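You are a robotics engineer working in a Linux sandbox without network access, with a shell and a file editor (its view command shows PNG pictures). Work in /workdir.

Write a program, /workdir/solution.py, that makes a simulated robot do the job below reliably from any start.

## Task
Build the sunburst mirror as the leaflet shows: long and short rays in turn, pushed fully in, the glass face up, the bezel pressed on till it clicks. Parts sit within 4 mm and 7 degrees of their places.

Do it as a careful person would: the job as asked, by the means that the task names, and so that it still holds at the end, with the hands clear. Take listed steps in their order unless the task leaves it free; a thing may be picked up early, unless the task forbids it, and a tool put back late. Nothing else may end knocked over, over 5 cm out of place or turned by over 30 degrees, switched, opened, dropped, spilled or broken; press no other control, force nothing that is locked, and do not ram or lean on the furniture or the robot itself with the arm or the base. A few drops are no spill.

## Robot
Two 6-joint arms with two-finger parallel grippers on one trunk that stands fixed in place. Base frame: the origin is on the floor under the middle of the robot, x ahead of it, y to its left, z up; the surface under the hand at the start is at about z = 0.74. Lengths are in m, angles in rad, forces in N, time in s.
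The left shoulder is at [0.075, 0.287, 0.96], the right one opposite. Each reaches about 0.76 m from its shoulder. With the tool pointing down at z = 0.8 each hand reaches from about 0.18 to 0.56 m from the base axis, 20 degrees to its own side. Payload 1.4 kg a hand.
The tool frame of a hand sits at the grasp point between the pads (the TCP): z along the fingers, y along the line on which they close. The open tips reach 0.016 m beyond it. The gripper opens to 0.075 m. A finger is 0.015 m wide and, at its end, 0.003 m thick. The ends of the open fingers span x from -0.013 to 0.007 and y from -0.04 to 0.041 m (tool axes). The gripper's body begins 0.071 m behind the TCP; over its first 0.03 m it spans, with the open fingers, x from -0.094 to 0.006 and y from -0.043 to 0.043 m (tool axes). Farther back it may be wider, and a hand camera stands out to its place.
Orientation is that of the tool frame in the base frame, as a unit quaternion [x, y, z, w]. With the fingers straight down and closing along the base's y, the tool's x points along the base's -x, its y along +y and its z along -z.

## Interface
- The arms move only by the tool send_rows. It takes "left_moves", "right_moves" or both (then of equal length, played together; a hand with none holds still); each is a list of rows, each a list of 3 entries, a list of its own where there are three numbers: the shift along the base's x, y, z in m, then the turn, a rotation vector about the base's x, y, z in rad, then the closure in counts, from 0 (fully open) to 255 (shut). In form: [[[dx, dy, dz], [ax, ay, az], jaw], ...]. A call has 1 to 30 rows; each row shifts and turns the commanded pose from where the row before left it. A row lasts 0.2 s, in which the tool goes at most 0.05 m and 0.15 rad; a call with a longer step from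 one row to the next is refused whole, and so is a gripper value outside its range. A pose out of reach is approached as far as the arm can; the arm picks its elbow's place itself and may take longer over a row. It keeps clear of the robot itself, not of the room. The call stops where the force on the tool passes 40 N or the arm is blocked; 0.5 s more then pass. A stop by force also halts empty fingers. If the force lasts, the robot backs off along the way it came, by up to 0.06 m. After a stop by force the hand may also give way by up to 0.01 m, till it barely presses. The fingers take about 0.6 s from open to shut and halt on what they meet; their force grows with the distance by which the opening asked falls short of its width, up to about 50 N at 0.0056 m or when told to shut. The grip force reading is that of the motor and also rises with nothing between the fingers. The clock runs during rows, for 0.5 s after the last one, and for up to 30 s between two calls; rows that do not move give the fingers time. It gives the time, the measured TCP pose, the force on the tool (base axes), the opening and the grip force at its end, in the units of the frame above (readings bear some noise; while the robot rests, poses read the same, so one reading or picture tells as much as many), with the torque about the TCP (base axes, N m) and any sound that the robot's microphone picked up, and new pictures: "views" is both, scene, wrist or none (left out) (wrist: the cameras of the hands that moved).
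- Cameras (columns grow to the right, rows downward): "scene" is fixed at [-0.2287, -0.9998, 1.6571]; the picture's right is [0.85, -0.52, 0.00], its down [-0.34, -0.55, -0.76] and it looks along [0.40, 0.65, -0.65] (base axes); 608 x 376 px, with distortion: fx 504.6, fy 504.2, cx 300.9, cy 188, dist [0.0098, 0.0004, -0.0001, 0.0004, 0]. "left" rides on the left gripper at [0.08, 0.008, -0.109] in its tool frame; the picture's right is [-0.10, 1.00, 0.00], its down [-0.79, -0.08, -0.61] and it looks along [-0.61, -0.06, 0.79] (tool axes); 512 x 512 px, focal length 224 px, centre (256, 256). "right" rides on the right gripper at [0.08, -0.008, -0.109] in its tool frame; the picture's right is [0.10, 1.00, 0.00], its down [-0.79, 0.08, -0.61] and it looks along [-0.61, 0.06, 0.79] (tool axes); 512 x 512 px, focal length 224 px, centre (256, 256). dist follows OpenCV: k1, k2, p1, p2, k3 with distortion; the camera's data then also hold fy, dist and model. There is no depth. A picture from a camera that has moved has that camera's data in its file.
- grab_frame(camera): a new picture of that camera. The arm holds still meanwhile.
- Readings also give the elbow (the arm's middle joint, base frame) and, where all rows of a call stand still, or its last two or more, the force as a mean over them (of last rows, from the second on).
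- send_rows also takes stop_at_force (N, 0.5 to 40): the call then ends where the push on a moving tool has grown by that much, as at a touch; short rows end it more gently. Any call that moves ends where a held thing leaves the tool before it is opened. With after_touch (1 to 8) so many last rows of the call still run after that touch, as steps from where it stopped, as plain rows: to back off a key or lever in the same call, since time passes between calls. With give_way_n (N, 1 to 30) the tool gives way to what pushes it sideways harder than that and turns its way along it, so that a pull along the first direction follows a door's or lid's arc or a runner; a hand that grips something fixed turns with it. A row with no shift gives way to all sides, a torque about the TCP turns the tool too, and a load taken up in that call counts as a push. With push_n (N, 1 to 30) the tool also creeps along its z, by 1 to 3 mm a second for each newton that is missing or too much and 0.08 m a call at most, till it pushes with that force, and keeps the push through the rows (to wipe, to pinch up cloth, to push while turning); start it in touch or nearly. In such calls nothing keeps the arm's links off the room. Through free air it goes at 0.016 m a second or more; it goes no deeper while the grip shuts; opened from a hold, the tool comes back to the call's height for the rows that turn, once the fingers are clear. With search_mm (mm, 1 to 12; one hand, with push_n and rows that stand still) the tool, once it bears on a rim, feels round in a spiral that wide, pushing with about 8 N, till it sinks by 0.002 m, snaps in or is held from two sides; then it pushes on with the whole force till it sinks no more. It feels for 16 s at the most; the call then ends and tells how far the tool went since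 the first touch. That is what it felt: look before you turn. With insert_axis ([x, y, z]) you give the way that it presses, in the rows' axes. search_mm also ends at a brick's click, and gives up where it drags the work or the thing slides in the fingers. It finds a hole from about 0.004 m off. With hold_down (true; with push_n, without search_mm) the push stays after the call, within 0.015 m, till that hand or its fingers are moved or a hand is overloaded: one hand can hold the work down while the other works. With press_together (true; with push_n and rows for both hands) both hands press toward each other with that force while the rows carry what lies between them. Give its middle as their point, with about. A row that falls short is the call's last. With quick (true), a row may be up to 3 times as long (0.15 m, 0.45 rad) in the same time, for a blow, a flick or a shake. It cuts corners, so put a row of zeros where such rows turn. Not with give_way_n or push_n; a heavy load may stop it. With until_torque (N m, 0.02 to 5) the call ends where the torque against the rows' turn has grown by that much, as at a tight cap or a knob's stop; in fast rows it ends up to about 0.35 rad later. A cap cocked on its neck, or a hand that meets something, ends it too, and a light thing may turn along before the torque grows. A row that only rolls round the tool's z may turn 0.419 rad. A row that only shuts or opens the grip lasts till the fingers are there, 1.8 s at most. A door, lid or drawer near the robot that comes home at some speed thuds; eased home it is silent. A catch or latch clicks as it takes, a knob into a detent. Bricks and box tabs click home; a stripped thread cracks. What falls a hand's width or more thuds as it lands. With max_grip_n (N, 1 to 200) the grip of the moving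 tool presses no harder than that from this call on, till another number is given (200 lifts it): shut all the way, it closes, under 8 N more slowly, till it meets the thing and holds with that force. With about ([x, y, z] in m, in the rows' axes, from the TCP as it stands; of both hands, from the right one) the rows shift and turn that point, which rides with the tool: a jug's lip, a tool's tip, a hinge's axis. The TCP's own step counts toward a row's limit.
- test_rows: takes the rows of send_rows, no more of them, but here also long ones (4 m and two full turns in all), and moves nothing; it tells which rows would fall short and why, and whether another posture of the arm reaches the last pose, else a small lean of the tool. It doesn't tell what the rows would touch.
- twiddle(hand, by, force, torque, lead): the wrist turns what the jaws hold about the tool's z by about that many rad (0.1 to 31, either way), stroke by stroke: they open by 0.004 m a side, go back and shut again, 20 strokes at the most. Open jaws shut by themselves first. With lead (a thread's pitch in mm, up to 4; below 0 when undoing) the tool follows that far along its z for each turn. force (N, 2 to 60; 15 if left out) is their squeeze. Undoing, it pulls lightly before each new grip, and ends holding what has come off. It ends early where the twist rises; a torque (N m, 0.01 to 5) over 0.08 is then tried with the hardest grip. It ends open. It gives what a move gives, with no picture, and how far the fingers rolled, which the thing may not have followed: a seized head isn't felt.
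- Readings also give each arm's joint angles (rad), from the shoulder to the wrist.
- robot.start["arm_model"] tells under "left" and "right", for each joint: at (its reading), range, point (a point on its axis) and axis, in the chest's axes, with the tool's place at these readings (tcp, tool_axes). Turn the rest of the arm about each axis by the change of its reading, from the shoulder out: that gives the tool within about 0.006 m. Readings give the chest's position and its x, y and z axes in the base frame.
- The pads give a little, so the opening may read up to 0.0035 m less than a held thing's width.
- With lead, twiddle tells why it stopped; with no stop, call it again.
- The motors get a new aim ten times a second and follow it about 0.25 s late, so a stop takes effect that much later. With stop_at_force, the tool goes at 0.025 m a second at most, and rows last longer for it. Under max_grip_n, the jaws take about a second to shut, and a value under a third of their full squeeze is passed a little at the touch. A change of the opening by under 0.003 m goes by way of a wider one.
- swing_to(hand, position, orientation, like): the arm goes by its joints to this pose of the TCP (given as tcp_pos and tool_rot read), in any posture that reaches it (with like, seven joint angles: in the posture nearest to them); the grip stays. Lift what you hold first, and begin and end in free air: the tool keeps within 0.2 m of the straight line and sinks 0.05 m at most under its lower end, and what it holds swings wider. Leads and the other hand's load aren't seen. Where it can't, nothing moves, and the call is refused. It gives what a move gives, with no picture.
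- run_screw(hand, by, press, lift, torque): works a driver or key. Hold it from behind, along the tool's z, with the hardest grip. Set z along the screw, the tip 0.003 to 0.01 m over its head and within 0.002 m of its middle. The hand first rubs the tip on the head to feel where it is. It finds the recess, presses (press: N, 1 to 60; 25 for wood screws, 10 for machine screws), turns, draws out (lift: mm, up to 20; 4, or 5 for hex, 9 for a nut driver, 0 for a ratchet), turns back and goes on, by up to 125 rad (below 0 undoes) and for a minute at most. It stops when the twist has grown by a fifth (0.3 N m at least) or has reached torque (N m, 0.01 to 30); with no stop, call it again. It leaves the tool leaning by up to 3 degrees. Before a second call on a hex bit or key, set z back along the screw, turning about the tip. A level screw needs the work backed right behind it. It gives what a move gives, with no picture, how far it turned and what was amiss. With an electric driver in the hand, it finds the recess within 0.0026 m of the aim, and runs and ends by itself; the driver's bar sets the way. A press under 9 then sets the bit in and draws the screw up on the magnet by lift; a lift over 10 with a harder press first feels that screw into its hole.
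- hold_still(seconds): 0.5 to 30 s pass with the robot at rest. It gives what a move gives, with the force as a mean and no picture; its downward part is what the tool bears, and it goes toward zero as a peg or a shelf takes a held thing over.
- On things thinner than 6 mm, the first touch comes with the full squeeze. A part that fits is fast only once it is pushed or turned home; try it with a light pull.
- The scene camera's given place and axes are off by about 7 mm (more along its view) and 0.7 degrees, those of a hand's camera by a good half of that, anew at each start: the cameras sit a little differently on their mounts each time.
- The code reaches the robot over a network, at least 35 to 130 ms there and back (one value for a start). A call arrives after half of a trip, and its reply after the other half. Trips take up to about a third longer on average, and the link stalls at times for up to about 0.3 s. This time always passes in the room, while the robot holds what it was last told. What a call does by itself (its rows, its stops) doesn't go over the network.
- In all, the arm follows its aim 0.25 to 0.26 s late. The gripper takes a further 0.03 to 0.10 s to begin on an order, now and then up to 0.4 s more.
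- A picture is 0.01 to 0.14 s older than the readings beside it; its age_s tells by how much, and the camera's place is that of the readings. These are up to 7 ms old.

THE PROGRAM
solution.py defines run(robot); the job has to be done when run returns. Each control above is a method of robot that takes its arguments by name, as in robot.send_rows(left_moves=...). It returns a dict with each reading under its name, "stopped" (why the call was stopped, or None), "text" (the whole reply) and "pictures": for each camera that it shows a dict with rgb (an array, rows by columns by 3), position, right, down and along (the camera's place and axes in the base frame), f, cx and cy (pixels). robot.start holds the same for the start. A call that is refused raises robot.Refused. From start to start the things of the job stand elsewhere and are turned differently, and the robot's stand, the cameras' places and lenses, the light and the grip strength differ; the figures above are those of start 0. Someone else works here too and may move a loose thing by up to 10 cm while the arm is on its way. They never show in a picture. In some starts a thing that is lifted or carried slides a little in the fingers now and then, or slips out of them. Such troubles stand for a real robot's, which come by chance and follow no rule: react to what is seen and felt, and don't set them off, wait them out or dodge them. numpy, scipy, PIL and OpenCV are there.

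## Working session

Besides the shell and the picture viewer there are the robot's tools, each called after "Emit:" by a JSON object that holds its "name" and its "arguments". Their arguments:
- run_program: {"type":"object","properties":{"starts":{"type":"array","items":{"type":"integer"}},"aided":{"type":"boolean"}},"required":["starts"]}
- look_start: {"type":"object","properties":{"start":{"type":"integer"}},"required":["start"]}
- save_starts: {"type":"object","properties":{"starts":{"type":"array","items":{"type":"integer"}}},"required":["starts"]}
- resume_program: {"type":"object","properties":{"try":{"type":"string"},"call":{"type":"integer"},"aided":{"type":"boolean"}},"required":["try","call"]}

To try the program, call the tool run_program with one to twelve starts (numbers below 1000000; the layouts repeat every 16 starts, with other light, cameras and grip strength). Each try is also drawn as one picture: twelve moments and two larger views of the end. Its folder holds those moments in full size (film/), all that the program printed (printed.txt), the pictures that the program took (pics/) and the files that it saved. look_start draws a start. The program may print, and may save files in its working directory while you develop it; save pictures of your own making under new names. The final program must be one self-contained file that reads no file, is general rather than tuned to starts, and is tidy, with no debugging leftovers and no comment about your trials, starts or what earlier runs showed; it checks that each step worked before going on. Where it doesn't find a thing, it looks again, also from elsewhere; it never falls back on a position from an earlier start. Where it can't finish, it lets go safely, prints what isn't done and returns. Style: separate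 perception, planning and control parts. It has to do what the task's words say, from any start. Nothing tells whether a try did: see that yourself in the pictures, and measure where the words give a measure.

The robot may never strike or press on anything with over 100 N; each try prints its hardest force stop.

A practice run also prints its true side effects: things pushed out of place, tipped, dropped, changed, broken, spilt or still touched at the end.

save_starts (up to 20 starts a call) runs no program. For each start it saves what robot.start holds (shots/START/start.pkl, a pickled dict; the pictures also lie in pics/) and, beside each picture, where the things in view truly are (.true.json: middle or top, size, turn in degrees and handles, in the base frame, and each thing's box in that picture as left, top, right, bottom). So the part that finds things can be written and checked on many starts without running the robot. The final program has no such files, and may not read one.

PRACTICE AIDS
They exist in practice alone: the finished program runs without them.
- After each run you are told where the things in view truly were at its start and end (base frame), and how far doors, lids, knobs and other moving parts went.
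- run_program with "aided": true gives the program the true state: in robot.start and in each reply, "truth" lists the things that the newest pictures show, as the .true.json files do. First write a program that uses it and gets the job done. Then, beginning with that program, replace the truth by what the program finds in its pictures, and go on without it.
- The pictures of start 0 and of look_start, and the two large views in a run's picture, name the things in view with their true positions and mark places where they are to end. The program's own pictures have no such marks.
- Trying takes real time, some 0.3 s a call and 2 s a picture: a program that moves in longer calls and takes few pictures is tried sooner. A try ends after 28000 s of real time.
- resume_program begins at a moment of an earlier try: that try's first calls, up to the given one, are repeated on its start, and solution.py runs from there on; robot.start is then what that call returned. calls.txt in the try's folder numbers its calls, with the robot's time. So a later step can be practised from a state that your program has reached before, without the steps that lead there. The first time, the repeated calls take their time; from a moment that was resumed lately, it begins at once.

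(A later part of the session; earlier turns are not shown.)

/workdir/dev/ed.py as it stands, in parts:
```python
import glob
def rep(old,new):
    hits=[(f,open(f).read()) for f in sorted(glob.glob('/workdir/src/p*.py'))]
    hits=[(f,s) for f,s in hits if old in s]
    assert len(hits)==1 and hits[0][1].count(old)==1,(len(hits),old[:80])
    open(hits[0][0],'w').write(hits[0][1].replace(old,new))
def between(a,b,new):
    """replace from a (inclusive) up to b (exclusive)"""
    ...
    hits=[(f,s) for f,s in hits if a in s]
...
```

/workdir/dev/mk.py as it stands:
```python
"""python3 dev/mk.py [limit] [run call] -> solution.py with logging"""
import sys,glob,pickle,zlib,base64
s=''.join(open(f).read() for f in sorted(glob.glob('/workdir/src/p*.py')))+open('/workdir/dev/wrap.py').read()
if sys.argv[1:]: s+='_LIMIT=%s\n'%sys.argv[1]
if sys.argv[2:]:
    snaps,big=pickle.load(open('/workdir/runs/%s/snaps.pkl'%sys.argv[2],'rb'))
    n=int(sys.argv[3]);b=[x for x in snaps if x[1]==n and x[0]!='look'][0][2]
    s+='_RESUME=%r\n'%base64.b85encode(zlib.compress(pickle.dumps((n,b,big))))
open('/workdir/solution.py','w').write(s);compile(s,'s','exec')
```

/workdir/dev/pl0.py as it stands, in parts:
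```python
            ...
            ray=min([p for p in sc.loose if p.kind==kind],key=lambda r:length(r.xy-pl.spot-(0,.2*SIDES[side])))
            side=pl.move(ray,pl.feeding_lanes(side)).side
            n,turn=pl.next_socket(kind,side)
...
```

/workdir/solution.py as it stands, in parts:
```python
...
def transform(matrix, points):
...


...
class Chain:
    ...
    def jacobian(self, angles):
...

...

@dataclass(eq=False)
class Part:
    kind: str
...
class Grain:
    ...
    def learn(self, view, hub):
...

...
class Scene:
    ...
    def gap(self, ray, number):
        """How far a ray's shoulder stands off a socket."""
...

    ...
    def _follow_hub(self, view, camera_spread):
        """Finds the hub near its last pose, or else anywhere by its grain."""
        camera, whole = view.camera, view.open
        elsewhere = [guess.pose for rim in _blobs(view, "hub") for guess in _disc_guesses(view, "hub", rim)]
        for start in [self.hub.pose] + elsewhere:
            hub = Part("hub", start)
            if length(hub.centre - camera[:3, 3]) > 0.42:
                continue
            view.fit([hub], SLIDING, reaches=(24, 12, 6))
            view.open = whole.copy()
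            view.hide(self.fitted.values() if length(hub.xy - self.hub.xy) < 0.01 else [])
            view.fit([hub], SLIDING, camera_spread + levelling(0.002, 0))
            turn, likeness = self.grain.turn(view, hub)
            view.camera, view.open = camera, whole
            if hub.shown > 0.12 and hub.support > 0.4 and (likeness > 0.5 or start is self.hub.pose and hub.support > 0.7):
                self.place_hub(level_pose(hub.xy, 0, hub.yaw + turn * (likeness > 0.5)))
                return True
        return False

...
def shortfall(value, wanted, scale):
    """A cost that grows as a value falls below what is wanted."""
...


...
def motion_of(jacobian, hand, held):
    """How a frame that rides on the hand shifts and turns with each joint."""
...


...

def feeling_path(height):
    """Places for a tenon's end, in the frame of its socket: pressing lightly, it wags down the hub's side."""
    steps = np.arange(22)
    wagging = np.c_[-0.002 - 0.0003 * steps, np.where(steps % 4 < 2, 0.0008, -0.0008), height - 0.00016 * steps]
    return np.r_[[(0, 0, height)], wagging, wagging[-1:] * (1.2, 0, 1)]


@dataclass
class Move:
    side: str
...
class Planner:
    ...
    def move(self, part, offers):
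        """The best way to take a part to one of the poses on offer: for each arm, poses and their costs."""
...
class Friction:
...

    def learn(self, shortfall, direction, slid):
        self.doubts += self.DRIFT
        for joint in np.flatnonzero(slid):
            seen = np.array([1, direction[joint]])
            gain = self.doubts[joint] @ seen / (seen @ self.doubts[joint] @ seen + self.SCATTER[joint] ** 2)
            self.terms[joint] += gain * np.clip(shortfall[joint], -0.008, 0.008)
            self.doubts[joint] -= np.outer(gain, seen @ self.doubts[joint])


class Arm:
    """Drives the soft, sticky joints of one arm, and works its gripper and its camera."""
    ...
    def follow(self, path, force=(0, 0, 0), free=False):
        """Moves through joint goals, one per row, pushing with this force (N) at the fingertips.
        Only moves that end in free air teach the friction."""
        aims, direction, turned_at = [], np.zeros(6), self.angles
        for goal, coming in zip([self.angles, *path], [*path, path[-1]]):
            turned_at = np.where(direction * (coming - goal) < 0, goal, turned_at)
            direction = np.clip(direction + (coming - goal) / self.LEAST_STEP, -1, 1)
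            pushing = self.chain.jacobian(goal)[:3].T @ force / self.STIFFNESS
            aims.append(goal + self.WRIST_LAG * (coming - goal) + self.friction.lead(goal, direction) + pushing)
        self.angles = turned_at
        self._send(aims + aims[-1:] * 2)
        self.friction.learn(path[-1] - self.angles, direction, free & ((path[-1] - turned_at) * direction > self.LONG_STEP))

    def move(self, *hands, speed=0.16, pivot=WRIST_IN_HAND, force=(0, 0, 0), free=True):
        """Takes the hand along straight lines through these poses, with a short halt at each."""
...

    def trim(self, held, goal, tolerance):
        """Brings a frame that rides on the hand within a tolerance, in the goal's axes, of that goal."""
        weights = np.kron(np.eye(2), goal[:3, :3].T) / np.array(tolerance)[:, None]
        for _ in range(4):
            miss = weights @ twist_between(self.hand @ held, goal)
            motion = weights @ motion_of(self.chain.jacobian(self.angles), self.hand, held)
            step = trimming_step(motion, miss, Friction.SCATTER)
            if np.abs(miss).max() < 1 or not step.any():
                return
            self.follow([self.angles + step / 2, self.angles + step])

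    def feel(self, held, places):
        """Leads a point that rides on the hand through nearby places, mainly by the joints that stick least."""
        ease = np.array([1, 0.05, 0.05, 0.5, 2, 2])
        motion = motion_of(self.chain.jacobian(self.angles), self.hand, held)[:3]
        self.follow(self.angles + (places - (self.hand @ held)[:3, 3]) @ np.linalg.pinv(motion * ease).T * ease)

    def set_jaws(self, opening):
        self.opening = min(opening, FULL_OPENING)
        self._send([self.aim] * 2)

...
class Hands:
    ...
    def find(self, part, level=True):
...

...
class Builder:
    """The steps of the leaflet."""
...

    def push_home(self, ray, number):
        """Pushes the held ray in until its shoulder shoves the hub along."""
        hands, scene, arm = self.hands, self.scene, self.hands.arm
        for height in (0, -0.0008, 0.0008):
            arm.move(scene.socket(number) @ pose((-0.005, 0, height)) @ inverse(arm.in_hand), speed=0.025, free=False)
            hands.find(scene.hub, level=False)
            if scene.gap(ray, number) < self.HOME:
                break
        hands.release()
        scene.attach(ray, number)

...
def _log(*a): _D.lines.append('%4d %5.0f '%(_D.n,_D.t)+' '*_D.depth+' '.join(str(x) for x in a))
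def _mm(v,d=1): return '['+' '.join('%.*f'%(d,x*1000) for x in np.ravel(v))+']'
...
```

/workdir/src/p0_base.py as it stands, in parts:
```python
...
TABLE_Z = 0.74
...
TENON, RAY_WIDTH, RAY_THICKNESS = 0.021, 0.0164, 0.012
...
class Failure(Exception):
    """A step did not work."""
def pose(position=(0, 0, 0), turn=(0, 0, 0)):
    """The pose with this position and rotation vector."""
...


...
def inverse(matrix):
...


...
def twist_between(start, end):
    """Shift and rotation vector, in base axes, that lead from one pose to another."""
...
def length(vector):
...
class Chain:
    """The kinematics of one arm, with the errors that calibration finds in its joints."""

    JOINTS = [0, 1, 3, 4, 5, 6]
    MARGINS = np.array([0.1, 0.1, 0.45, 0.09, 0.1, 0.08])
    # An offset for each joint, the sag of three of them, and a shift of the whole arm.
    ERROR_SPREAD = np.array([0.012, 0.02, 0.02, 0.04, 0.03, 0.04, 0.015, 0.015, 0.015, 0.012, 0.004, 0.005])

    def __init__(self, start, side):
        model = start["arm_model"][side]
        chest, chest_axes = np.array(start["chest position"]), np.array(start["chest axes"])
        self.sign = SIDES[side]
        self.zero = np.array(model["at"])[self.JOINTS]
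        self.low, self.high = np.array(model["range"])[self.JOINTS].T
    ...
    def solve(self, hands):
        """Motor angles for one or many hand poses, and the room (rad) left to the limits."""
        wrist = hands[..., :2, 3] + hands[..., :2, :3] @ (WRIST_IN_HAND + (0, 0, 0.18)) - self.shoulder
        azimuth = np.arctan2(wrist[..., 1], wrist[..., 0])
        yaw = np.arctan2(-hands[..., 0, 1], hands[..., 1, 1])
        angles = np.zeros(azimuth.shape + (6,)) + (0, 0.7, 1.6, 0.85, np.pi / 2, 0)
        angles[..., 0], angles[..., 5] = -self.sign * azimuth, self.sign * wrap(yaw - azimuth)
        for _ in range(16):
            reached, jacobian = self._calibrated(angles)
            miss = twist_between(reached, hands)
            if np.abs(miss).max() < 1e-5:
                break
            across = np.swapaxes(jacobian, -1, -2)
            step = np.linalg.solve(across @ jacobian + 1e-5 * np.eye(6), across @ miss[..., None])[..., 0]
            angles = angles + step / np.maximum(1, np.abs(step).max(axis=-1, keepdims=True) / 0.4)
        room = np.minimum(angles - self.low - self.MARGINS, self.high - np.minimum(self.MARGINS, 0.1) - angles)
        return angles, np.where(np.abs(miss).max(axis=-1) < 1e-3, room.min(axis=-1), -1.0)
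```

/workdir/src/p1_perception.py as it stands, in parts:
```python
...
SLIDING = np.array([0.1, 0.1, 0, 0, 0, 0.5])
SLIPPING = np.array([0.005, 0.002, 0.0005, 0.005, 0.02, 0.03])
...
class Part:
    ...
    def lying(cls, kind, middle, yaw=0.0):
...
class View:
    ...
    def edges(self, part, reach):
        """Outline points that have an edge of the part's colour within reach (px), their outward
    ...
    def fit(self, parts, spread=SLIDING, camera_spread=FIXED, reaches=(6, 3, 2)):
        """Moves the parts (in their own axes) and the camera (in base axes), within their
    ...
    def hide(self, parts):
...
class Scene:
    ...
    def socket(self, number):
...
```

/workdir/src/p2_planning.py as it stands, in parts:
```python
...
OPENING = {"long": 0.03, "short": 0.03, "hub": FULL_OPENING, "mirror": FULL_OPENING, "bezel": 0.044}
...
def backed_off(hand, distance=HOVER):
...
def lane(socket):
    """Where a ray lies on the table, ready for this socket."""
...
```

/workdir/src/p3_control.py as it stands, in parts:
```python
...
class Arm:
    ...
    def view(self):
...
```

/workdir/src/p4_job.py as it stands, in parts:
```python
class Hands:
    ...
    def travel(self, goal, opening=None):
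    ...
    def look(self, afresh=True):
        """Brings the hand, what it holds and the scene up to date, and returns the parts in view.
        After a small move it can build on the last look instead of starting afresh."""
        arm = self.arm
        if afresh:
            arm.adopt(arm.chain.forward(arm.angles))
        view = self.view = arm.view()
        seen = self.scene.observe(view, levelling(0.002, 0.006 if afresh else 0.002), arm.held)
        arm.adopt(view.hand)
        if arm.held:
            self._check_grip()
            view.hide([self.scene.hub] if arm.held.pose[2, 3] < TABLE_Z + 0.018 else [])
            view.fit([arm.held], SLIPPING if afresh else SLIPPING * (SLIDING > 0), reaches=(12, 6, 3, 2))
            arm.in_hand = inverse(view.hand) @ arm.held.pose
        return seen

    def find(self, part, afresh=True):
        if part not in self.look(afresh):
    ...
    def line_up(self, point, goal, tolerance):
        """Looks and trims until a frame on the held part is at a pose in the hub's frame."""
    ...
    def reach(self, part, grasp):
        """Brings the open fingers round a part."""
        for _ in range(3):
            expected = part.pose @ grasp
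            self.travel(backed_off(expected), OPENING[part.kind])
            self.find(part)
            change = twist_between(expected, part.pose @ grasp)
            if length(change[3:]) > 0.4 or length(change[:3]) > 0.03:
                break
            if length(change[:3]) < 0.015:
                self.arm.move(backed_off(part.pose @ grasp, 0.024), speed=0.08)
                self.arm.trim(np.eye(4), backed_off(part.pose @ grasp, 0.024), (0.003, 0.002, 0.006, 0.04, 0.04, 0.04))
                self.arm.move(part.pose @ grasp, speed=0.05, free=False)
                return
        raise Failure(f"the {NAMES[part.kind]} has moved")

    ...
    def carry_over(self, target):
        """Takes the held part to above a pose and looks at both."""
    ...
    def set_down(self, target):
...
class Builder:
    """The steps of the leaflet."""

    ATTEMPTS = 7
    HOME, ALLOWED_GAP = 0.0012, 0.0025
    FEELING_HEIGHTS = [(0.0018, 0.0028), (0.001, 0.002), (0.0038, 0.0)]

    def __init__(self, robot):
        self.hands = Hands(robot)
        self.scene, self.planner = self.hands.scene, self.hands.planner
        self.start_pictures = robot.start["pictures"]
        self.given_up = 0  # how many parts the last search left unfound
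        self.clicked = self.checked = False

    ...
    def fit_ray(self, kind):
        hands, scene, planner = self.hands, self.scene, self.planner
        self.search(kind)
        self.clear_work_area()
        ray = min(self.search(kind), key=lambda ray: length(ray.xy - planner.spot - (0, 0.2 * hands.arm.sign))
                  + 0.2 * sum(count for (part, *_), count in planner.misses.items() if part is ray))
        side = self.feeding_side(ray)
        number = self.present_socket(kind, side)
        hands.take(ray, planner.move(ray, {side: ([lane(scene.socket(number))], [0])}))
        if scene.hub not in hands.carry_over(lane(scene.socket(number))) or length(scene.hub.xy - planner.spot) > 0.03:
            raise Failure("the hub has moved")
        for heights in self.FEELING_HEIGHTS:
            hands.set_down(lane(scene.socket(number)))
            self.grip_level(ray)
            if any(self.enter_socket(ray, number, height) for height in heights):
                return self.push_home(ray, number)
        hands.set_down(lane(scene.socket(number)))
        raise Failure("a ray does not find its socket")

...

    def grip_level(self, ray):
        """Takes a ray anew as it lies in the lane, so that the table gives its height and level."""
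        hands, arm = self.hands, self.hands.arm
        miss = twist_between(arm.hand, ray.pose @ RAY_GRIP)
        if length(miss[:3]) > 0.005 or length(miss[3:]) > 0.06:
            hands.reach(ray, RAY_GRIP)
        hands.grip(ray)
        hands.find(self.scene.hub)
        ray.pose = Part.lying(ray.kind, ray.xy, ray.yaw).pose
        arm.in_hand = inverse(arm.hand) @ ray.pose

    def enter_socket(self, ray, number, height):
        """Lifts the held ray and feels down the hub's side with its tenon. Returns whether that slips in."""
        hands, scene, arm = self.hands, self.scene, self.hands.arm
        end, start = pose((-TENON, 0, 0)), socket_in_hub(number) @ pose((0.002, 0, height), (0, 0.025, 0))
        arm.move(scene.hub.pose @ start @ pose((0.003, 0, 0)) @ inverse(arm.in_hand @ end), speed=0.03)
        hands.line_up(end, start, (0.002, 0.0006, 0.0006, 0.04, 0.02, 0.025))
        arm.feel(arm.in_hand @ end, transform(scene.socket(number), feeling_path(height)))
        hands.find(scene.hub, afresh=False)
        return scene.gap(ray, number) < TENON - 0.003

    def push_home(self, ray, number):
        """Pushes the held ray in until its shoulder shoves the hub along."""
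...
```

```bash
cd /workdir/dev; python3 - <<'EOF'
from ed import *
rep("    MARGINS = np.array([0.1, 0.1, 0.45, 0.09, 0.1, 0.08])\n","    MARGINS = np.array([0.1, 0.1, 0.62, 0.09, 0.1, 0.08])\n    WORTH = np.array([1, 1, 0.4, 1, 1, 1])  # of the room to a limit: a nearly straight elbow adds little reach\n")
rep("room.min(axis=-1), -1.0)","(room * self.WORTH).min(axis=-1), -1.0)")
rep('''            view.hide([self.scene.hub] if arm.held.pose[2, 3] < TABLE_Z + 0.018 else [])
            view.fit([arm.held], SLIPPING if afresh else SLIPPING * (SLIDING > 0), reaches=(12, 6, 3, 2))
            arm.in_hand = inverse(view.hand) @ arm.held.pose
''','''            view.hide([self.scene.hub] if arm.held.pose[2, 3] < TABLE_Z + 0.018 else [])
            view.edges(arm.held, 3)
            if afresh or arm.held.support < 0.7:
                view.fit([arm.held], SLIPPING, reaches=(12, 6, 3, 2))
                arm.in_hand = inverse(view.hand) @ arm.held.pose
''')
rep('''            self.travel(backed_off(expected), OPENING[part.kind])
''','''            self.travel(backed_off(expected), max(OPENING[part.kind], 0.05))
''')
rep('''            if length(change[:3]) < 0.015:
''','''            if length(change[:3]) < 0.015:
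                self.arm.opening = OPENING[part.kind]
''')
between("        if scene.hub not in hands.carry_over(","        raise Failure(\"a ray does not find",'''        hands.carry_over(lane(scene.socket(number)))
        for heights in self.FEELING_HEIGHTS:
            self.lay_in_lane(ray, number)
            self.grip_level(ray)
            if any(self.enter_socket(ray, number, height) for height in heights):
                return self.push_home(ray, number)
        self.lay_in_lane(ray, number)
''')
rep('''    def grip_level(self, ray):''','''    def check_lane(self, ray, number):
        miss = twist_between(ray.pose, lane(self.scene.socket(number)))
        if length(miss[:2]) > 0.025 or abs(miss[5]) > 0.25:
            raise Failure("the hub has moved")

    def lay_in_lane(self, ray, number):
        self.check_lane(ray, number)
        self.hands.set_down(lane(self.scene.socket(number)))

    def grip_level(self, ray):''')
rep('''        end, start = pose((-TENON, 0, 0)), socket''','''        self.check_lane(ray, number)
        end, start = pose((-TENON, 0, 0)), socket''')
rep('''        ray.pose = Part.lying(ray.kind, ray.xy, ray.yaw).pose
        arm.in_hand''','''        ray.pose = Part.lying(ray.kind, ray.xy, ray.yaw).pose
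        hands.view.fit([ray])
        arm.in_hand''')
EOF
sed -i 's/            side=pl.move(ray,pl.feeding_lanes(side)).side/            try: pl.move(ray,pl.feeding_lanes(side))\n            except Failure: m=pl.move(ray,dict.fromkeys(SIDES,pl.parking(ray)));out.append("PARK"+desc(pl,ray,m));ray.pose=m.target\n            side=pl.move(ray,pl.feeding_lanes(side)).side/' pl0.py; python3 pl0.py | grep -oE "^[0-9]+ |PARK[^ ]*|FAIL.*|[LR][lsmbh]\([0-9.]+,([3-9]|[0-9][0-9])[^ ]*" | tr '\n' ' '; cd ..; python3 dev/mk.py 700 027_start2 201; cat > dev/v <<'EOF'
#!/bin/bash
# brief log: v [run] [from] [to]
d=$(ls -d /workdir/runs/$1* | tail -1)
awk -v a=${2:-0} -v b=${3:-99999} '$1>=a && $1<=b' $d/log.txt | grep -v "search\|reach\|rest\| = \|set_down\|carry_over\|check_lane\|lay_in\|present_s" | sed 's/  */ /g; s/ n[0-9]\+//'
EOF
chmod +x dev/v
```

```text
0  Ll(1.0,4.5,0.1) 1  2  3  4  Rs(0.8,3.1,0.2) 5  Rs(1.1,3.0,0.2) 6  7  8  9  Ll(2.2,3.2,0.3) 10  11  12  PARKRs(1.8,0.4,0.0) Lm(1.7,3.0,1.7)[-0.04 13  14  15  PARKLl(2.5,2.0,0.0) PARKLl(2.1,5.5,0.0) 
```

Emit:
{"name": "resume_program", "arguments": {"try": "027_start2", "call": 201, "aided": true}}

```text
start 2: the program ran to its end; ended at 1214 s after 417 calls; force stops 0; side effects: none; picture: runs/029_start2/film.png
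truly, at the start (base frame, m): mirror hub middle [0.44, 0.08, 0.752], turned -90.0 degrees; long gold ray middle [0.37, 0.499, 0.746], turned -107.0 degrees; short teal ray middle [0.309, -0.199, 0.746], turned -107.0 degrees; long gold ray middle [0.291, 0.082, 0.746], turned -93.0 degrees; short teal ray middle [0.486, -0.064, 0.746], turned -39.0 degrees; long gold ray middle [0.423, 0.196, 0.746], turned 175.0 degrees; short teal ray middle [0.337, -0.108, 0.746], turned -80.0 degrees; long gold ray middle [0.489, 0.422, 0.746], turned -114.0 degrees; short teal ray middle [0.551, -0.171, 0.746], turned 146.0 degrees; long gold ray middle [0.5, 0.311, 0.746], turned 5.0 degrees; short teal ray middle [0.534, 0.116, 0.746], turned -92.0 degrees; long gold ray middle [0.557, -0.076, 0.746], turned -76.0 degrees; short teal ray middle [0.442, -0.206, 0.746], turned -129.0 degrees; round mirror middle [0.354, 0.303, 0.747], turned 21.0 degrees; gold bezel middle [0.606, -0.332, 0.752], turned -33.0 degrees; leaflet middle [0.679, 0.08, 0.887], turned -90.0 degrees
truly, at the end (base frame, m): mirror hub middle [0.375, -0.003, 0.752], turned 92.0 degrees; long gold ray middle [0.457, -0.047, 0.75], turned -27.0 degrees; short teal ray middle [0.309, -0.173, 0.746], turned -12.0 degrees; long gold ray middle [0.293, 0.041, 0.75], turned 152.0 degrees; long gold ray middle [0.373, 0.09, 0.75], turned 91.0 degrees; short teal ray middle [0.431, -0.098, 0.746], turned -58.0 degrees; long gold ray middle [0.378, -0.096, 0.75], turned -88.0 degrees; long gold ray middle [0.295, -0.053, 0.75], turned -148.0 degrees; short teal ray middle [0.413, 0.066, 0.75], turned 62.0 degrees; long gold ray middle [0.454, 0.045, 0.75], turned 32.0 degrees; short teal ray middle [0.442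, -0.206, 0.746], turned -129.0 degrees; round mirror middle [0.354, 0.303, 0.747], turned 21.0 degrees; gold bezel middle [0.606, -0.332, 0.752], turned -33.0 degrees; oak table top middle [0.4, -0.55, 0.796], turned -90.0 degrees; stopper pack middle [0.335, 0.61, 0.75], turned -95.0 degrees; brown mailer right inner wall middle [0.38, 0.731, 0.741], turned to -0.0 degrees (shut 90.0, open 0.0)
truly, parts that move: brown mailer right inner wall turns from 90 (shut) to 0 (open) degrees: -0 at the start, -0 to -0 on the way, -0 at the end
Stopped: the hub is not where it was.
Not done: fitting 5 of the rays; checking that the rays are fully in; laying the mirror in; pressing the bezel on.
real [607. 119.] calls 618 failures 7
```

```bash
cd /workdir; dev/v | grep -v "look\|trim\|take\|slide_hub\|grip_level\|fit_ray " | cut -c1-120
```

```text
 201 0 fit_rays
 233 486 enter_socket long@[429 109]/62 0 0.002
 248 512 enter_socket long@[425 96]/61 0 0.003
 257 529 push_home long@[423 92]/61 0
 291 604 enter_socket long@[434 120]/63 2 0.002
 299 620 push_home long@[422 91]/61 2
 336 692 enter_socket long@[426 103]/63 4 0.002
 345 708 push_home long@[422 88]/58 4
 381 788 enter_socket short@[422 95]/61 5 0.002
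 396 814 enter_socket short@[416 80]/60 5 0.003
 408 835 push_home short@[412 71]/59 5
 433 887 FAILURE the hub is not where it was w=15.9
 433 887 recover
 433 887 let_go
 437 893 park short@[430 -108]/-58
 469 956 FAILURE the hub is not where it was w=15.9
 469 956 recover
 469 956 let_go
 473 962 park short@[429 -111]/-58
 498 1006 FAILURE the hub is not where it was w=15.9
 498 1006 recover
 498 1006 let_go
 502 1012 park short@[428 -105]/-58
 528 1057 FAILURE the hub is not where it was w=15.9
 528 1057 recover
 528 1057 let_go
 532 1063 park short@[430 -105]/-58
 557 1107 FAILURE the hub is not where it was w=15.9
 557 1107 recover
 557 1107 let_go
 561 1113 park short@[430 -106]/-58
 586 1157 FAILURE the hub is not where it was w=15.9
 586 1157 recover
 586 1157 let_go
 590 1163 park short@[428 -107]/-59
 615 1207 FAILURE the hub is not where it was w=15.9
 615 1207 let_go
```

```bash
cd /workdir; dev/v 029 229 259 | cut -d' ' -f1,3- | sed 's/ w15.9//; s/hubmove.*err/err/; s/ slid\[[-0. ]*\]//'; dev/v 029 379 411 | cut -d' ' -f1,3- | sed 's/ w15.9//; s/hubmove.*err/err/; s/ slid\[[-0. ]*\]//'; cd dev; python3 rl.py 029 3 1.25 0,0,512,350 433 433m 408
```

```text
 480 look l z51.4 off(-0.8 0.3 -0.1) w50.0 err[-6 -2]/-0.6
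 482 trim x0 [1.1 1.1 0.3] [0.0 0.3 0.4]
 486 look l z2.8 off(0.1 0.0 -0.1) err[-7 -3]/-1.2 sup0.97 slid[-0.4 -0.1 -0.2] end[11.5 0.6 -3.7][-0.1 1.6 0.1] gap32.5/T32.1 heldz5.9/T6 tilt0
 486 enter_socket long@[429 109]/62 0 0.002
 489 look l z8.7 off(-0.4 0.0 -0.1) err[-6 -3]/-1.2 sup0.91 end[7.8 -1.4 1.7][0.2 1.1 0.3] gap28.8/T28.6 heldz11.7/T12 tilt1
 494 trim x3 [-2.8 0.5 0.1] [-0.1 0.3 0.7]
 494 look l z9.0 off(-0.2 0.0 -0.1) err[-6 -3]/-1.2 sup0.89 end[5.2 -0.3 1.9][0.1 1.1 -0.7] gap26.1/T26.3 heldz11.9/T12 tilt1
 500 trim x3 [-3.2 0.3 -0.2] [-0.1 0.4 0.7]
 500 look l z9.0 off(-0.1 0.1 -0.1) err[-6 -3]/-1.2 sup0.90 end[4.7 -0.2 1.9][0.1 1.1 -0.7] gap25.7/T25.5 heldz12.0/T12 tilt1
 505 trim x3 [-2.7 0.2 -0.2] [-0.1 0.4 0.7]
 512 look l z7.2 off(-0.2 0.1 -0.2) err[-7 -4]/-1.3 sup0.88 end[-0.6 -0.7 -1.4][0.1 -1.2 -1.2] gap20.4/T20.1 heldz10.7/T11 tilt1
 512 enter_socket long@[425 96]/61 0 0.003
 515 look l z8.9 off(-0.7 0.1 -0.2) err[-6 -4]/-1.3 sup0.89 end[2.6 1.0 2.1][0.0 1.4 -0.1] gap23.6/T23.2 heldz11.8/T12 tilt2
 518 trim x2 [-0.7 -0.3 -0.1] [0.1 -0.2 0.0]
 519 look l z9.4 off(-0.8 0.1 -0.2) err[-5 -3]/-1.1 sup0.87 end[1.9 0.8 2.7][-0.1 1.7 -0.2] gap22.9/T22.3 heldz12.3/T12 tilt2
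 521 trim x1 [0.1 -0.2 0.1] [0.1 -0.2 -0.2]
 522 look l z9.5 off(-0.7 0.1 -0.2) err[-5 -3]/-1.2 sup0.89 end[2.1 0.1 2.8][-0.1 1.7 0.3] gap23.1/T22.3 heldz12.4/T12 tilt2
 522 trim x0 [-0.1 -0.1 -0.0] [0.1 -0.2 -0.3]
 529 look l z8.0 off(-0.7 0.1 -0.2) err[-6 -4]/-1.3 sup0.85 end[-5.3 0.0 0.1][-0.1 -0.1 -0.4] gap15.7/T15.2 heldz11.2/T11 tilt0
 529 push_home long@[423 92]/61 0
 532 look l z8.0 off(-0.1 0.1 -0.2) err[-6 -3]/-0.1 sup0.81 end[-20.9 -0.7 0.1][0.2 -0.1 0.4] gap0.1/T-0.1 heldz11.2/T11 tilt0
 788 look l z2.6 off(0.7 0.1 -0.0) err[-7 -2]/-1.0 sup0.88 slid[0.0 -0.4 -0.4] end[13.6 -0.6 -3.2][-0.0 2.0 -1.0] gap34.6/T33.7 heldz6.5/T6 tilt0
 788 enter_socket short@[422 95]/61 5 0.002
 791 look l z7.0 off(-0.7 0.1 -0.0) err[-6 -3]/-0.7 sup0.81 end[6.6 -1.8 0.4][-0.1 1.5 -0.1] gap27.6/T27.0 heldz10.4/T11 tilt1
 796 trim x3 [-2.3 0.5 0.2] [0.3 -0.5 1.6]
 796 look l z7.8 off(-0.8 0.1 -0.0) err[-6 -3]/-0.8 sup0.79 end[4.8 -0.0 1.4][-0.3 2.0 -1.6] gap25.8/T24.3 heldz11.2/T11 tilt2
 801 trim x3 [-2.4 1.0 0.1] [0.4 -0.5 1.2]
 802 look l z8.0 off(-0.7 0.1 -0.1) err[-6 -3]/-1.0 sup0.79 end[4.4 -0.9 1.7][-0.4 2.0 -1.1] gap25.4/T24.8 heldz11.5/T12 tilt2
 807 trim x3 [-2.4 0.5 0.0] [0.4 -0.5 1.3]
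 814 look l z6.9 off(-0.5 0.1 -0.1) err[-6 -4]/-0.3 sup0.73 end[-0.7 -0.7 -0.7][-0.4 -0.1 -2.1] gap20.2/T19.1 heldz10.3/T11 tilt0
 814 enter_socket short@[416 80]/60 5 0.003
 817 look l z9.2 off(-0.3 0.1 -0.1) err[-6 -3]/-0.1 sup0.79 end[3.9 -1.9 2.6][-0.1 1.5 -0.0] gap24.9/T24.4 heldz12.7/T13 tilt1
 822 trim x3 [-2.0 0.7 -0.2] [0.2 -0.0 1.4]
 822 look l z9.6 off(-0.4 0.2 -0.1) err[-6 -4]/-0.0 sup0.79 end[3.6 -0.1 2.9][-0.2 1.4 -1.5] gap24.6/T23.9 heldz13.0/T13 tilt1
 827 trim x3 [-1.6 0.4 -0.2] [0.3 0.0 1.5]
 828 look l z9.8 off(-0.1 0.2 -0.1) err[-5 -3]/-0.1 sup0.79 end[3.2 -0.1 3.1][-0.3 1.4 -1.4] gap24.2/T23.0 heldz13.2/T13 tilt1
 828 trim x0 [-1.2 0.1 -0.3] [0.3 0.0 1.4]
 835 look l z8.4 off(-0.4 0.2 -0.1) err[-7 -3]/-0.8 sup0.70 slid[-2.2 -0.0 -0.1] end[-11.0 0.5 0.4][-0.4 -0.2 -2.5] gap10.0/T11.4 heldz11.6/T12 tilt1
 835 push_home short@[412 71]/59 5
 838 look l z8.0 off(-1.1 0.2 -0.1) err[-6 -4]/-1.3 sup1.00 end[-22.3 -0.3 0.2][-0.3 -0.0 0.7] gap-1.3/T0.2 heldz11.2/T11 tilt0
 840 fit_ray short
 840 take short@[305 -206]/-107 right g38 ->[419 -90]/-59
```

View /workdir/dev/m.jpg

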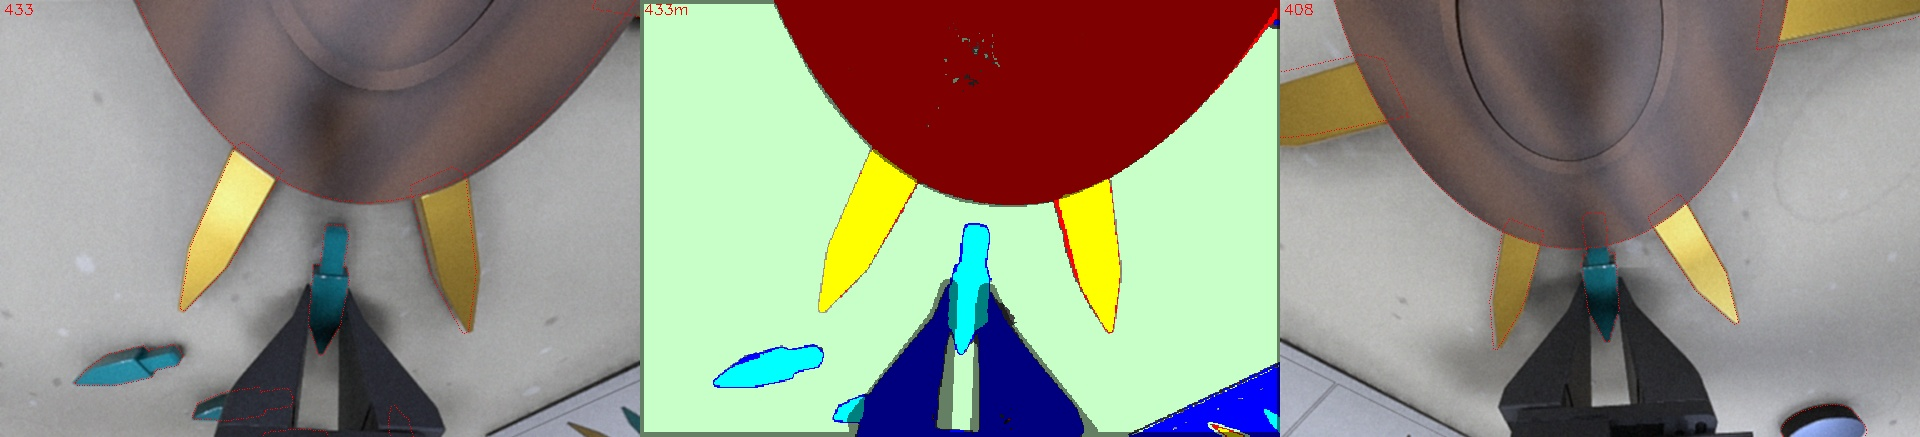

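```bash
cd /workdir/dev; python3 - <<'EOF'
from ed import *
rep("hub.shown > 0.12","hub.shown > 0.05")
EOF
cd ..; cat > dev/x_ins.py <<'EOF'
_follow=Arm.follow
_V=[0]
def _f2(self,path,*a,**k):
    q=self.angles.copy();_follow(self,path,*a,**k)
    if _V[0]: _log('F',_mm(path[-1]-q,0),'miss',_mm(path[-1]-self.angles,0),'lead',_mm(self.aim-self.angles,0))
Arm.follow=_f2
_enter=Builder.enter_socket
def enter_socket(self,ray,number,height):
    _V[0]=1;_log(_mm(self.hands.arm.friction.terms.T,0))
    for i in range(5): _log('RESULT',_enter(self,ray,number,.0018))
    raise RuntimeError('call limit')
Builder.enter_socket=enter_socket
EOF
python3 dev/mk.py 700 027_start2 201; cat dev/x_ins.py >> solution.py
```

```text
(no output)
```

Emit:
{"name": "resume_program", "arguments": {"try": "027_start2", "call": 201, "aided": true}}

```text
start 2: the program ran to its end; ended at 597 s after 92 calls; force stops 0; side effects: sb ray7 is still touched; picture: runs/030_start2/film.png
truly, at the start (base frame, m): mirror hub middle [0.44, 0.08, 0.752], turned -90.0 degrees; long gold ray middle [0.37, 0.499, 0.746], turned -107.0 degrees; short teal ray middle [0.309, -0.199, 0.746], turned -107.0 degrees; long gold ray middle [0.291, 0.082, 0.746], turned -93.0 degrees; short teal ray middle [0.486, -0.064, 0.746], turned -39.0 degrees; long gold ray middle [0.423, 0.196, 0.746], turned 175.0 degrees; short teal ray middle [0.337, -0.108, 0.746], turned -80.0 degrees; long gold ray middle [0.489, 0.422, 0.746], turned -114.0 degrees; short teal ray middle [0.551, -0.171, 0.746], turned 146.0 degrees; long gold ray middle [0.5, 0.311, 0.746], turned 5.0 degrees; short teal ray middle [0.534, 0.116, 0.746], turned -92.0 degrees; long gold ray middle [0.557, -0.076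, 0.746], turned -76.0 degrees; short teal ray middle [0.442, -0.206, 0.746], turned -129.0 degrees; round mirror middle [0.354, 0.303, 0.747], turned 21.0 degrees; gold bezel middle [0.606, -0.332, 0.752], turned -33.0 degrees; leaflet middle [0.679, 0.08, 0.887], turned -90.0 degrees
truly, at the end (base frame, m): mirror hub middle [0.375, 0.0, 0.752], turned -117.0 degrees; long gold ray middle [0.37, 0.499, 0.746], turned -107.0 degrees; short teal ray middle [0.309, -0.199, 0.746], turned -107.0 degrees; long gold ray middle [0.426, -0.078, 0.75], turned -57.0 degrees; short teal ray middle [0.488, -0.231, 0.746], turned 49.0 degrees; long gold ray middle [0.333, -0.082, 0.75], turned -116.0 degrees; short teal ray middle [0.369, -0.213, 0.746], turned -126.0 degrees; long gold ray middle [0.425, 0.092, 0.753], turned 61.0 degrees; long gold ray middle [0.469, 0.005, 0.75], turned 3.0 degrees; short teal ray middle [0.534, 0.116, 0.746], turned -92.0 degrees; long gold ray middle [0.557, -0.076, 0.746], turned -76.0 degrees; short teal ray middle [0.442, -0.206, 0.746], turned -129.0 degrees; round mirror middle [0.354, 0.303, 0.747], turned 21.0 degrees; gold bezel middle [0.606, -0.332, 0.752], turned -33.0 degrees; leaflet middle [0.679, 0.08, 0.887], turned -90.0 degrees; oak table top middle [0.4, -0.55, 0.796], turned -90.0 degrees
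limit
real [160.  38.] calls 293 failures 0
```

```bash
cd /workdir; dev/v 030 230 | cut -d' ' -f3- | sed 's/look.*hubmove\([^/]*\).*end/look \1 end/; s/ gap.*//' | grep -v trim
```

```text
487 look [-0.7 0.2] end[13.3 1.5 -4.0][0.0 1.3 0.3]
487 enter_socket long@[428 112]/62 0 0.002
487 [1 -1 -8 0 1 5 7 18 14 15 17 18]
489 F [10 -4 -14 21 -25 2] miss [-0 -2 5 -4 -6 -3] lead [7 -31 -17 11 -22 15]
490 look [0.6 -1.0] end[6.7 0.1 0.7][0.0 1.1 0.5]
492 F [6 0 0 0 -13 0] miss [3 0 0 0 -2 0] lead [10 -1 -8 -1 -21 5]
492 look [-0.3 0.2] end[3.5 -0.3 1.9][-0.1 1.7 0.4]
499 F [51 0 0 -4 28 20] miss [23 0 2 -2 -6 6] lead [30 4 -5 -15 5 29]
500 look [0.1 -1.6] end[-1.3 -0.1 -0.9][-0.1 -0.4 -0.3]
500 RESULT False
501 F [-28 4 -6 8 -32 -22] miss [-1 2 -1 -3 -1 -2] lead [-7 29 -24 11 -20 -15]
502 look [-0.4 1.3] end[3.6 -0.1 2.8][0.2 1.4 0.1]
504 F [8 0 0 0 11 6] miss [7 0 0 0 2 -2] lead [14 -1 -8 -1 16 20]
506 F [7 0 0 0 0 0] miss [7 0 0 0 0 0] lead [14 -1 -8 -1 -3 4]
507 F [7 0 0 0 0 0] miss [6 0 0 0 0 0] lead [13 -1 -8 -1 -3 4]
508 look [-0.6 0.4] end[4.3 -1.2 2.3][0.2 0.9 0.5]
510 F [7 0 0 0 5 -8] miss [5 0 0 0 -0 -0] lead [12 -1 -8 -1 14 -14]
511 F [5 0 0 0 0 0] miss [5 0 0 1 0 0] lead [12 -1 -8 0 -3 4]
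513 F [6 0 0 0 0 0] miss [6 0 0 0 0 0] lead [13 -1 -8 -1 -3 4]
514 look [0.7 -0.1] end[4.1 0.1 2.0][0.2 0.6 -0.2]
516 F [5 0 0 0 0 4] miss [3 2 0 0 0 -4] lead [10 1 -8 -1 -3 18]
517 F [7 0 0 0 9 -5] miss [7 0 0 0 2 -4] lead [13 -1 -8 -1 16 -18]
519 F [6 0 0 0 0 -5] miss [6 0 0 0 0 0] lead [13 -1 -8 -1 -3 -14]
525 F [55 0 0 -4 32 22] miss [20 0 3 -5 -6 5] lead [27 5 -4 -18 5 27]
526 look [-0.6 -1.4] end[-1.3 -0.1 -0.9][0.2 -2.2 -1.0]
526 RESULT False
528 F [-42 4 5 -8 -63 -25] miss [1 2 4 -8 3 2] lead [-6 22 10 -23 -17 -12]
529 look [-0.2 0.9] end[4.3 -0.8 4.5][0.1 1.6 -0.2]
530 F [17 0 0 0 28 7] miss [6 2 0 0 2 -3] lead [14 1 -8 -1 17 19]
532 F [10 0 0 0 11 -4] miss [6 0 0 0 -1 -1] lead [14 -1 -8 -1 14 -14]
534 F [7 0 0 0 0 0] miss [5 0 0 0 0 0] lead [12 -1 -8 -1 -1 5]
534 look [0.4 -0.1] end[3.9 0.2 1.4][0.2 -0.6 -0.6]
536 F [0 0 0 0 -9 0] miss [0 0 0 0 -1 0] lead [1 -1 -8 -1 -19 5]
537 look [0.0 0.2] end[2.3 0.0 2.2][0.1 -0.2 -0.6]
543 F [50 0 0 -4 33 23] miss [8 2 0 -2 -1 -1] lead [16 6 -7 -16 11 22]
544 look [0.7 -0.3] end[-9.3 0.2 -0.1][0.0 -2.2 -2.0]
544 RESULT True
546 F [-61 5 6 -7 -63 -27] miss [-4 5 -3 -1 -4 -1] lead [-10 32 2 -17 -22 -14]
547 look [-0.6 0.5] end[3.9 0.5 2.5][0.1 1.2 0.1]
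549 F [7 0 0 0 6 11] miss [6 2 0 0 1 -3] lead [11 1 -8 -1 15 19]
550 F [10 0 0 0 10 -5] miss [9 0 0 0 3 -5] lead [14 -1 -8 -1 16 -18]
552 F [8 0 0 0 0 -6] miss [8 0 0 0 0 -3] lead [13 -1 -8 -1 -3 -16]
553 look [0.7 -0.0] end[4.9 -0.2 1.5][0.0 0.5 0.5]
554 F [5 0 0 0 -4 0] miss [5 0 0 0 -1 0] lead [10 -1 -8 -1 -21 5]
556 F [6 0 0 0 0 0] miss [6 0 0 0 0 0] lead [11 -1 -8 -1 -3 5]
558 F [6 0 0 0 0 0] miss [6 0 0 0 0 0] lead [11 -1 -8 -1 -3 5]
558 look [0.2 0.2] end[4.1 -0.1 2.0][-0.0 0.7 0.5]
560 F [5 0 0 0 0 0] miss [5 0 0 0 0 0] lead [10 -1 -8 -1 -3 5]
562 F [5 0 0 0 0 0] miss [5 0 0 0 0 0] lead [10 -1 -8 -1 -3 5]
563 F [5 0 0 0 0 0] miss [5 0 0 0 0 0] lead [10 -1 -8 -1 -3 5]
570 F [53 0 0 -4 29 23] miss [21 1 0 -2 -5 5] lead [26 5 -7 -15 7 27]
570 look [-0.4 -1.3] end[-1.5 -0.1 -0.7][-0.1 -1.4 -0.1]
570 RESULT False
572 F [-36 9 -9 5 -49 -35] miss [2 9 -4 -5 3 -1] lead [-7 36 -26 9 -17 -14]
573 look [-0.1 0.8] end[4.6 -0.2 5.1][-0.0 1.6 -0.3]
575 F [20 0 0 0 34 17] miss [7 0 0 0 -1 -0] lead [14 -1 -8 -1 14 22]
576 F [8 0 0 0 0 0] miss [8 0 0 0 0 0] lead [15 -1 -8 -1 -2 4]
578 F [8 0 0 0 0 0] miss [6 0 0 0 0 0] lead [13 -1 -8 -1 -2 4]
579 look [-0.3 0.1] end[4.5 -0.3 2.3][0.2 -0.4 0.1]
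580 F [6 0 0 0 0 0] miss [6 0 0 0 0 0] lead [13 -1 -8 -1 -2 4]
582 F [6 0 0 0 0 0] miss [6 0 -2 0 0 0] lead [13 -1 -10 -1 -2 4]
584 F [6 0 0 0 0 8] miss [6 0 0 0 0 0] lead [13 -1 -8 -1 -2 22]
584 look [0.0 0.5] end[4.1 -0.8 2.4][0.2 -0.5 0.7]
586 F [5 0 0 0 0 -6] miss [5 0 0 0 0 -0] lead [12 -1 -8 -1 -2 -14]
588 F [5 0 0 0 0 0] miss [3 0 0 0 0 0] lead [10 -1 -8 -1 -2 4]
590 F [3 0 0 0 0 0] miss [3 0 0 0 0 0] lead [10 -1 -8 -1 -2 4]
596 F [54 0 0 -4 35 23] miss [9 0 -1 -2 -0 -4] lead [15 5 -8 -15 12 18]
596 look [0.1 -0.4] end[-9.1 0.1 0.0][0.2 -2.5 -1.1]
596 RESULT True
```

```bash
cd /workdir/dev; python3 - <<'EOF'
from ed import *
between('def feeling_path','@dataclass\nclass Move','''def feeling_path(height):
    """Places for a tenon's end, in the frame of its socket. It wags in a little too high, and
    the wrist, which gives way downwards, lets it sink just as far as it has to."""
    steps = np.arange(16)
    wagging = np.c_[0.001 - 0.0009 * steps, np.where(steps % 4 < 2, 0.0007, -0.0007), height - 0.0003 - 0.00003 * steps]
    return np.r_[wagging, wagging[-1:] * (1.1, 0, 1)]


''')
rep('''pose((0.002, 0, height), (0, 0.025, 0))
        arm.move(scene.hub.pose @ start @ pose((0.003, 0, 0)) @ inverse(arm.in_hand @ end), speed=0.03)
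        hands.line_up(end, start, (0.002, 0.0006, 0.0006, 0.04, 0.02, 0.025))
''','''pose((0.004, 0, height), (0, 0.015, 0))
        arm.move(scene.hub.pose @ start @ inverse(arm.in_hand @ end), speed=0.03)
        hands.line_up(end, start, (0.0035, 0.0009, 0.0006, 0.04, 0.025, 0.025))
''')
rep("FEELING_HEIGHTS = [(0.0018, 0.0028), (0.001, 0.002), (0.0038, 0.0)]","FEELING_HEIGHTS = [(0.0015, 0.0022), (0.001, 0.0018), (0.003, 0.0003)]")
rep("self.follow([self.angles + step / 2, self.angles + step])","self.follow([self.angles + step / 2, self.angles + step], free=True)")
rep('''        self.friction.learn(path[-1] - self.angles, direction, free & ((path[-1] - turned_at) * direction > self.LONG_STEP))
''','''        miss = path[-1] - self.angles
        telling = ((path[-1] - turned_at) * direction > self.LONG_STEP) | (miss * np.trunc(direction) > 0.003)
        self.friction.learn(miss, direction, free & telling)
''')
rep('''    def learn(self, shortfall, direction, slid):
        self.doubts += self.DRIFT
        for joint in np.flatnonzero(slid):''','''    def learn(self, miss, direction, telling):
        self.doubts += self.DRIFT
        for joint in np.flatnonzero(telling):''')
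rep("np.clip(shortfall[joint],","np.clip(miss[joint],")
rep("arm.held.support < 0.7:","arm.held.support < 0.55:")
EOF
cd ..; sed -i 's/for i in range(5): _log(.RESULT.,_enter(self,ray,number,.0018))/_V[0]=0\n    for h in (1.5,1.5,1.5,.5,2.5,1,2,3.2,1.5,0,1.5): _log("RESULT",h,_enter(self,ray,number,h\/1e3))/' dev/x_ins.py; cat >> dev/x_ins.py <<'EOF'
Builder.check_lane=lambda *a:None
EOF
python3 dev/mk.py 700 027_start2 201; cat dev/x_ins.py >> solution.py
```

```text
(no output)
```

Emit:
{"name": "resume_program", "arguments": {"try": "027_start2", "call": 201, "aided": true}}

```text
start 2: the program ran to its end; ended at 604 s after 97 calls; force stops 0; side effects: sb ray7 is still touched; picture: runs/031_start2/film.png
truly, at the start (base frame, m): mirror hub middle [0.44, 0.08, 0.752], turned -90.0 degrees; long gold ray middle [0.37, 0.499, 0.746], turned -107.0 degrees; short teal ray middle [0.309, -0.199, 0.746], turned -107.0 degrees; long gold ray middle [0.291, 0.082, 0.746], turned -93.0 degrees; short teal ray middle [0.486, -0.064, 0.746], turned -39.0 degrees; long gold ray middle [0.423, 0.196, 0.746], turned 175.0 degrees; short teal ray middle [0.337, -0.108, 0.746], turned -80.0 degrees; long gold ray middle [0.489, 0.422, 0.746], turned -114.0 degrees; short teal ray middle [0.551, -0.171, 0.746], turned 146.0 degrees; long gold ray middle [0.5, 0.311, 0.746], turned 5.0 degrees; short teal ray middle [0.534, 0.116, 0.746], turned -92.0 degrees; long gold ray middle [0.557, -0.076, 0.746], turned -76.0 degrees; short teal ray middle [0.442, -0.206, 0.746], turned -129.0 degrees; round mirror middle [0.354, 0.303, 0.747], turned 21.0 degrees; gold bezel middle [0.606, -0.332, 0.752], turned -33.0 degrees; leaflet middle [0.679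, 0.08, 0.887], turned -90.0 degrees
truly, at the end (base frame, m): mirror hub middle [0.368, -0.019, 0.752], turned -116.0 degrees; long gold ray middle [0.37, 0.499, 0.746], turned -107.0 degrees; short teal ray middle [0.309, -0.199, 0.746], turned -107.0 degrees; long gold ray middle [0.42, -0.096, 0.75], turned -55.0 degrees; short teal ray middle [0.488, -0.231, 0.746], turned 49.0 degrees; long gold ray middle [0.327, -0.102, 0.75], turned -116.0 degrees; short teal ray middle [0.369, -0.213, 0.746], turned -126.0 degrees; long gold ray middle [0.422, 0.081, 0.751], turned 62.0 degrees; long gold ray middle [0.461, -0.012, 0.75], turned 5.0 degrees; short teal ray middle [0.534, 0.116, 0.746], turned -92.0 degrees; long gold ray middle [0.557, -0.076, 0.746], turned -76.0 degrees; round mirror middle [0.354, 0.303, 0.747], turned 21.0 degrees; gold bezel middle [0.606, -0.332, 0.752], turned -33.0 degrees; leaflet middle [0.679, 0.08, 0.887], turned -90.0 degrees; oak table top middle [0.4, -0.55, 0.796], turned -90.0 degrees
limit
real [188.  60.] calls 298 failures 0
```

```bash
cd /workdir; dev/v 031 230 | cut -d' ' -f3- | sed 's/look.*hubmove\([^/]*\).*end/look \1 end/; s/ gap.*//' | grep -B3 RESULT | grep -v "trim\|--" | tr '\n' ' ' | sed 's/\(True\|False\) /\1\n/g'; dev/v 031 230 | grep -o "trim x." | sort | uniq -c
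```

```text
494 look [-0.6 -0.0] end[5.1 -0.4 1.7][0.1 0.1 -0.3] 500 look [-0.4 -0.4] end[-10.7 0.4 0.1][-0.0 -1.0 -2.3] 500 RESULT 1.5 True
505 look [-0.1 -0.2] end[3.1 -0.2 1.4][-0.4 0.9 -0.1] 511 look [-0.9 -1.6] end[-1.4 0.2 -0.5][-0.5 -0.4 -0.7] 511 RESULT 1.5 False
516 look [-0.2 0.1] end[3.8 -0.1 1.3][0.2 0.7 1.0] 521 look [0.3 -0.5] end[-10.2 0.4 0.2][0.1 -0.0 -0.9] 521 RESULT 1.5 True
526 look [0.7 -0.3] end[3.4 0.1 0.0][-0.3 1.1 -0.8] 532 look [0.0 -0.4] end[-9.9 0.6 0.3][-0.5 1.0 -1.9] 532 RESULT 0.5 True
538 look [-0.0 -0.3] end[4.3 0.3 2.4][0.3 1.3 0.5] 543 look [-0.1 -1.3] end[-7.3 0.5 0.4][0.1 0.2 -0.6] 543 RESULT 2.5 True
548 look [-0.0 0.0] end[4.1 -0.2 0.9][0.0 0.9 -1.0] 554 look [-0.7 -3.1] end[-1.1 -0.1 -0.6][-0.2 -0.1 -2.3] 554 RESULT 1 False
559 look [-0.3 -0.4] end[3.5 0.2 1.8][0.2 2.7 1.0] 564 look [-0.3 -0.3] end[-9.2 0.1 0.5][0.1 2.0 -0.1] 564 RESULT 2 True
570 look [-0.4 -0.4] end[4.3 0.0 2.9][-0.1 2.4 0.4] 575 look [-2.2 -4.6] end[-1.8 0.4 0.6][-0.2 1.1 -0.3] 575 RESULT 3.2 False
578 look [0.5 0.8] end[1.7 0.2 1.5][-0.1 0.8 -0.2] 583 look [-4.5 -6.0] end[0.2 -2.1 -1.1][-0.4 -0.6 -1.8] 583 RESULT 1.5 False
588 look [-0.1 -0.4] end[5.1 -0.4 -0.2][-0.0 1.8 0.5] 594 look [-0.3 -2.8] end[-0.1 -0.7 -1.5][-0.3 1.0 -0.1] 594 RESULT 0 False
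599 look [-0.3 0.0] end[2.4 0.1 2.1][-0.1 1.7 0.0] 604 look [-3.3 -5.2] end[0.2 -2.0 -0.6][-0.4 -0.0 -1.2] 604 RESULT 1.5 False
     12 trim x0
     10 trim x1
```

```bash
cd /workdir/dev; python3 - <<'EOF'
from ed import *
between('def feeling_path','@dataclass\nclass Move','''def feeling_paths(height):
    """Two stretches of places for a tenon's end, in the frame of its socket. It wags in a little
    too low and rises, the more so the harder it presses, since the wrist gives way downwards."""
    steps = np.arange(27)
    rise = np.interp(steps, (0, 1, 5, 12, 26), (0, 0.0003, 0.0005, 0.002, 0.0052))
    return np.split(np.c_[0.001 - 0.0007 * steps, np.resize((0, 0.0007, 0, -0.0007), 27), height + rise], [13])


''')
between('    def feel(self','    def set_jaws','''    def feel(self, held, places):
        """Leads a point that rides on the hand through nearby places by the three joints that stick least."""
        motion = motion_of(self.chain.jacobian(self.angles), self.hand, held)[:3] * (1, 0, 0, 0, 1, 1)
        self.follow(self.angles + (places - (self.hand @ held)[:3, 3]) @ np.linalg.pinv(motion).T)

''')
between("        arm.feel(arm.in_hand @ end","    def push_home",'''        socket = scene.socket(number)
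        for path in feeling_paths(height):
            arm.feel(arm.in_hand @ end, transform(socket, path))
            hands.find(scene.hub, afresh=False)
            if scene.gap(ray, number) < TENON - 0.0035:
                return True
        return False

''')
rep("pose((0.004, 0, height), (0, 0.015, 0))","pose((0.004, 0, height), (0, -0.01, 0))")
rep("(0.0035, 0.0009, 0.0006, 0.04, 0.025, 0.025)","(0.0035, 0.001, 0.0008, 0.04, 0.025, 0.025)")
rep("FEELING_HEIGHTS = [(0.0015, 0.0022), (0.001, 0.0018), (0.003, 0.0003)]","FEELING_HEIGHTS = [(-0.0007, -0.0014), (-0.0007, 0.0002), (-0.002, 0.001)]")
EOF
cd ..; sed -i 's/for h in (1.5[^)]*)/for h in (-.7,-.7,-.7,-1.4,0,-.7,-2,.7,-.7,-1.4,0,-.7)/' dev/x_ins.py; python3 dev/mk.py 700 027_start2 201; cat dev/x_ins.py >> solution.py
```

```text
(no output)
```

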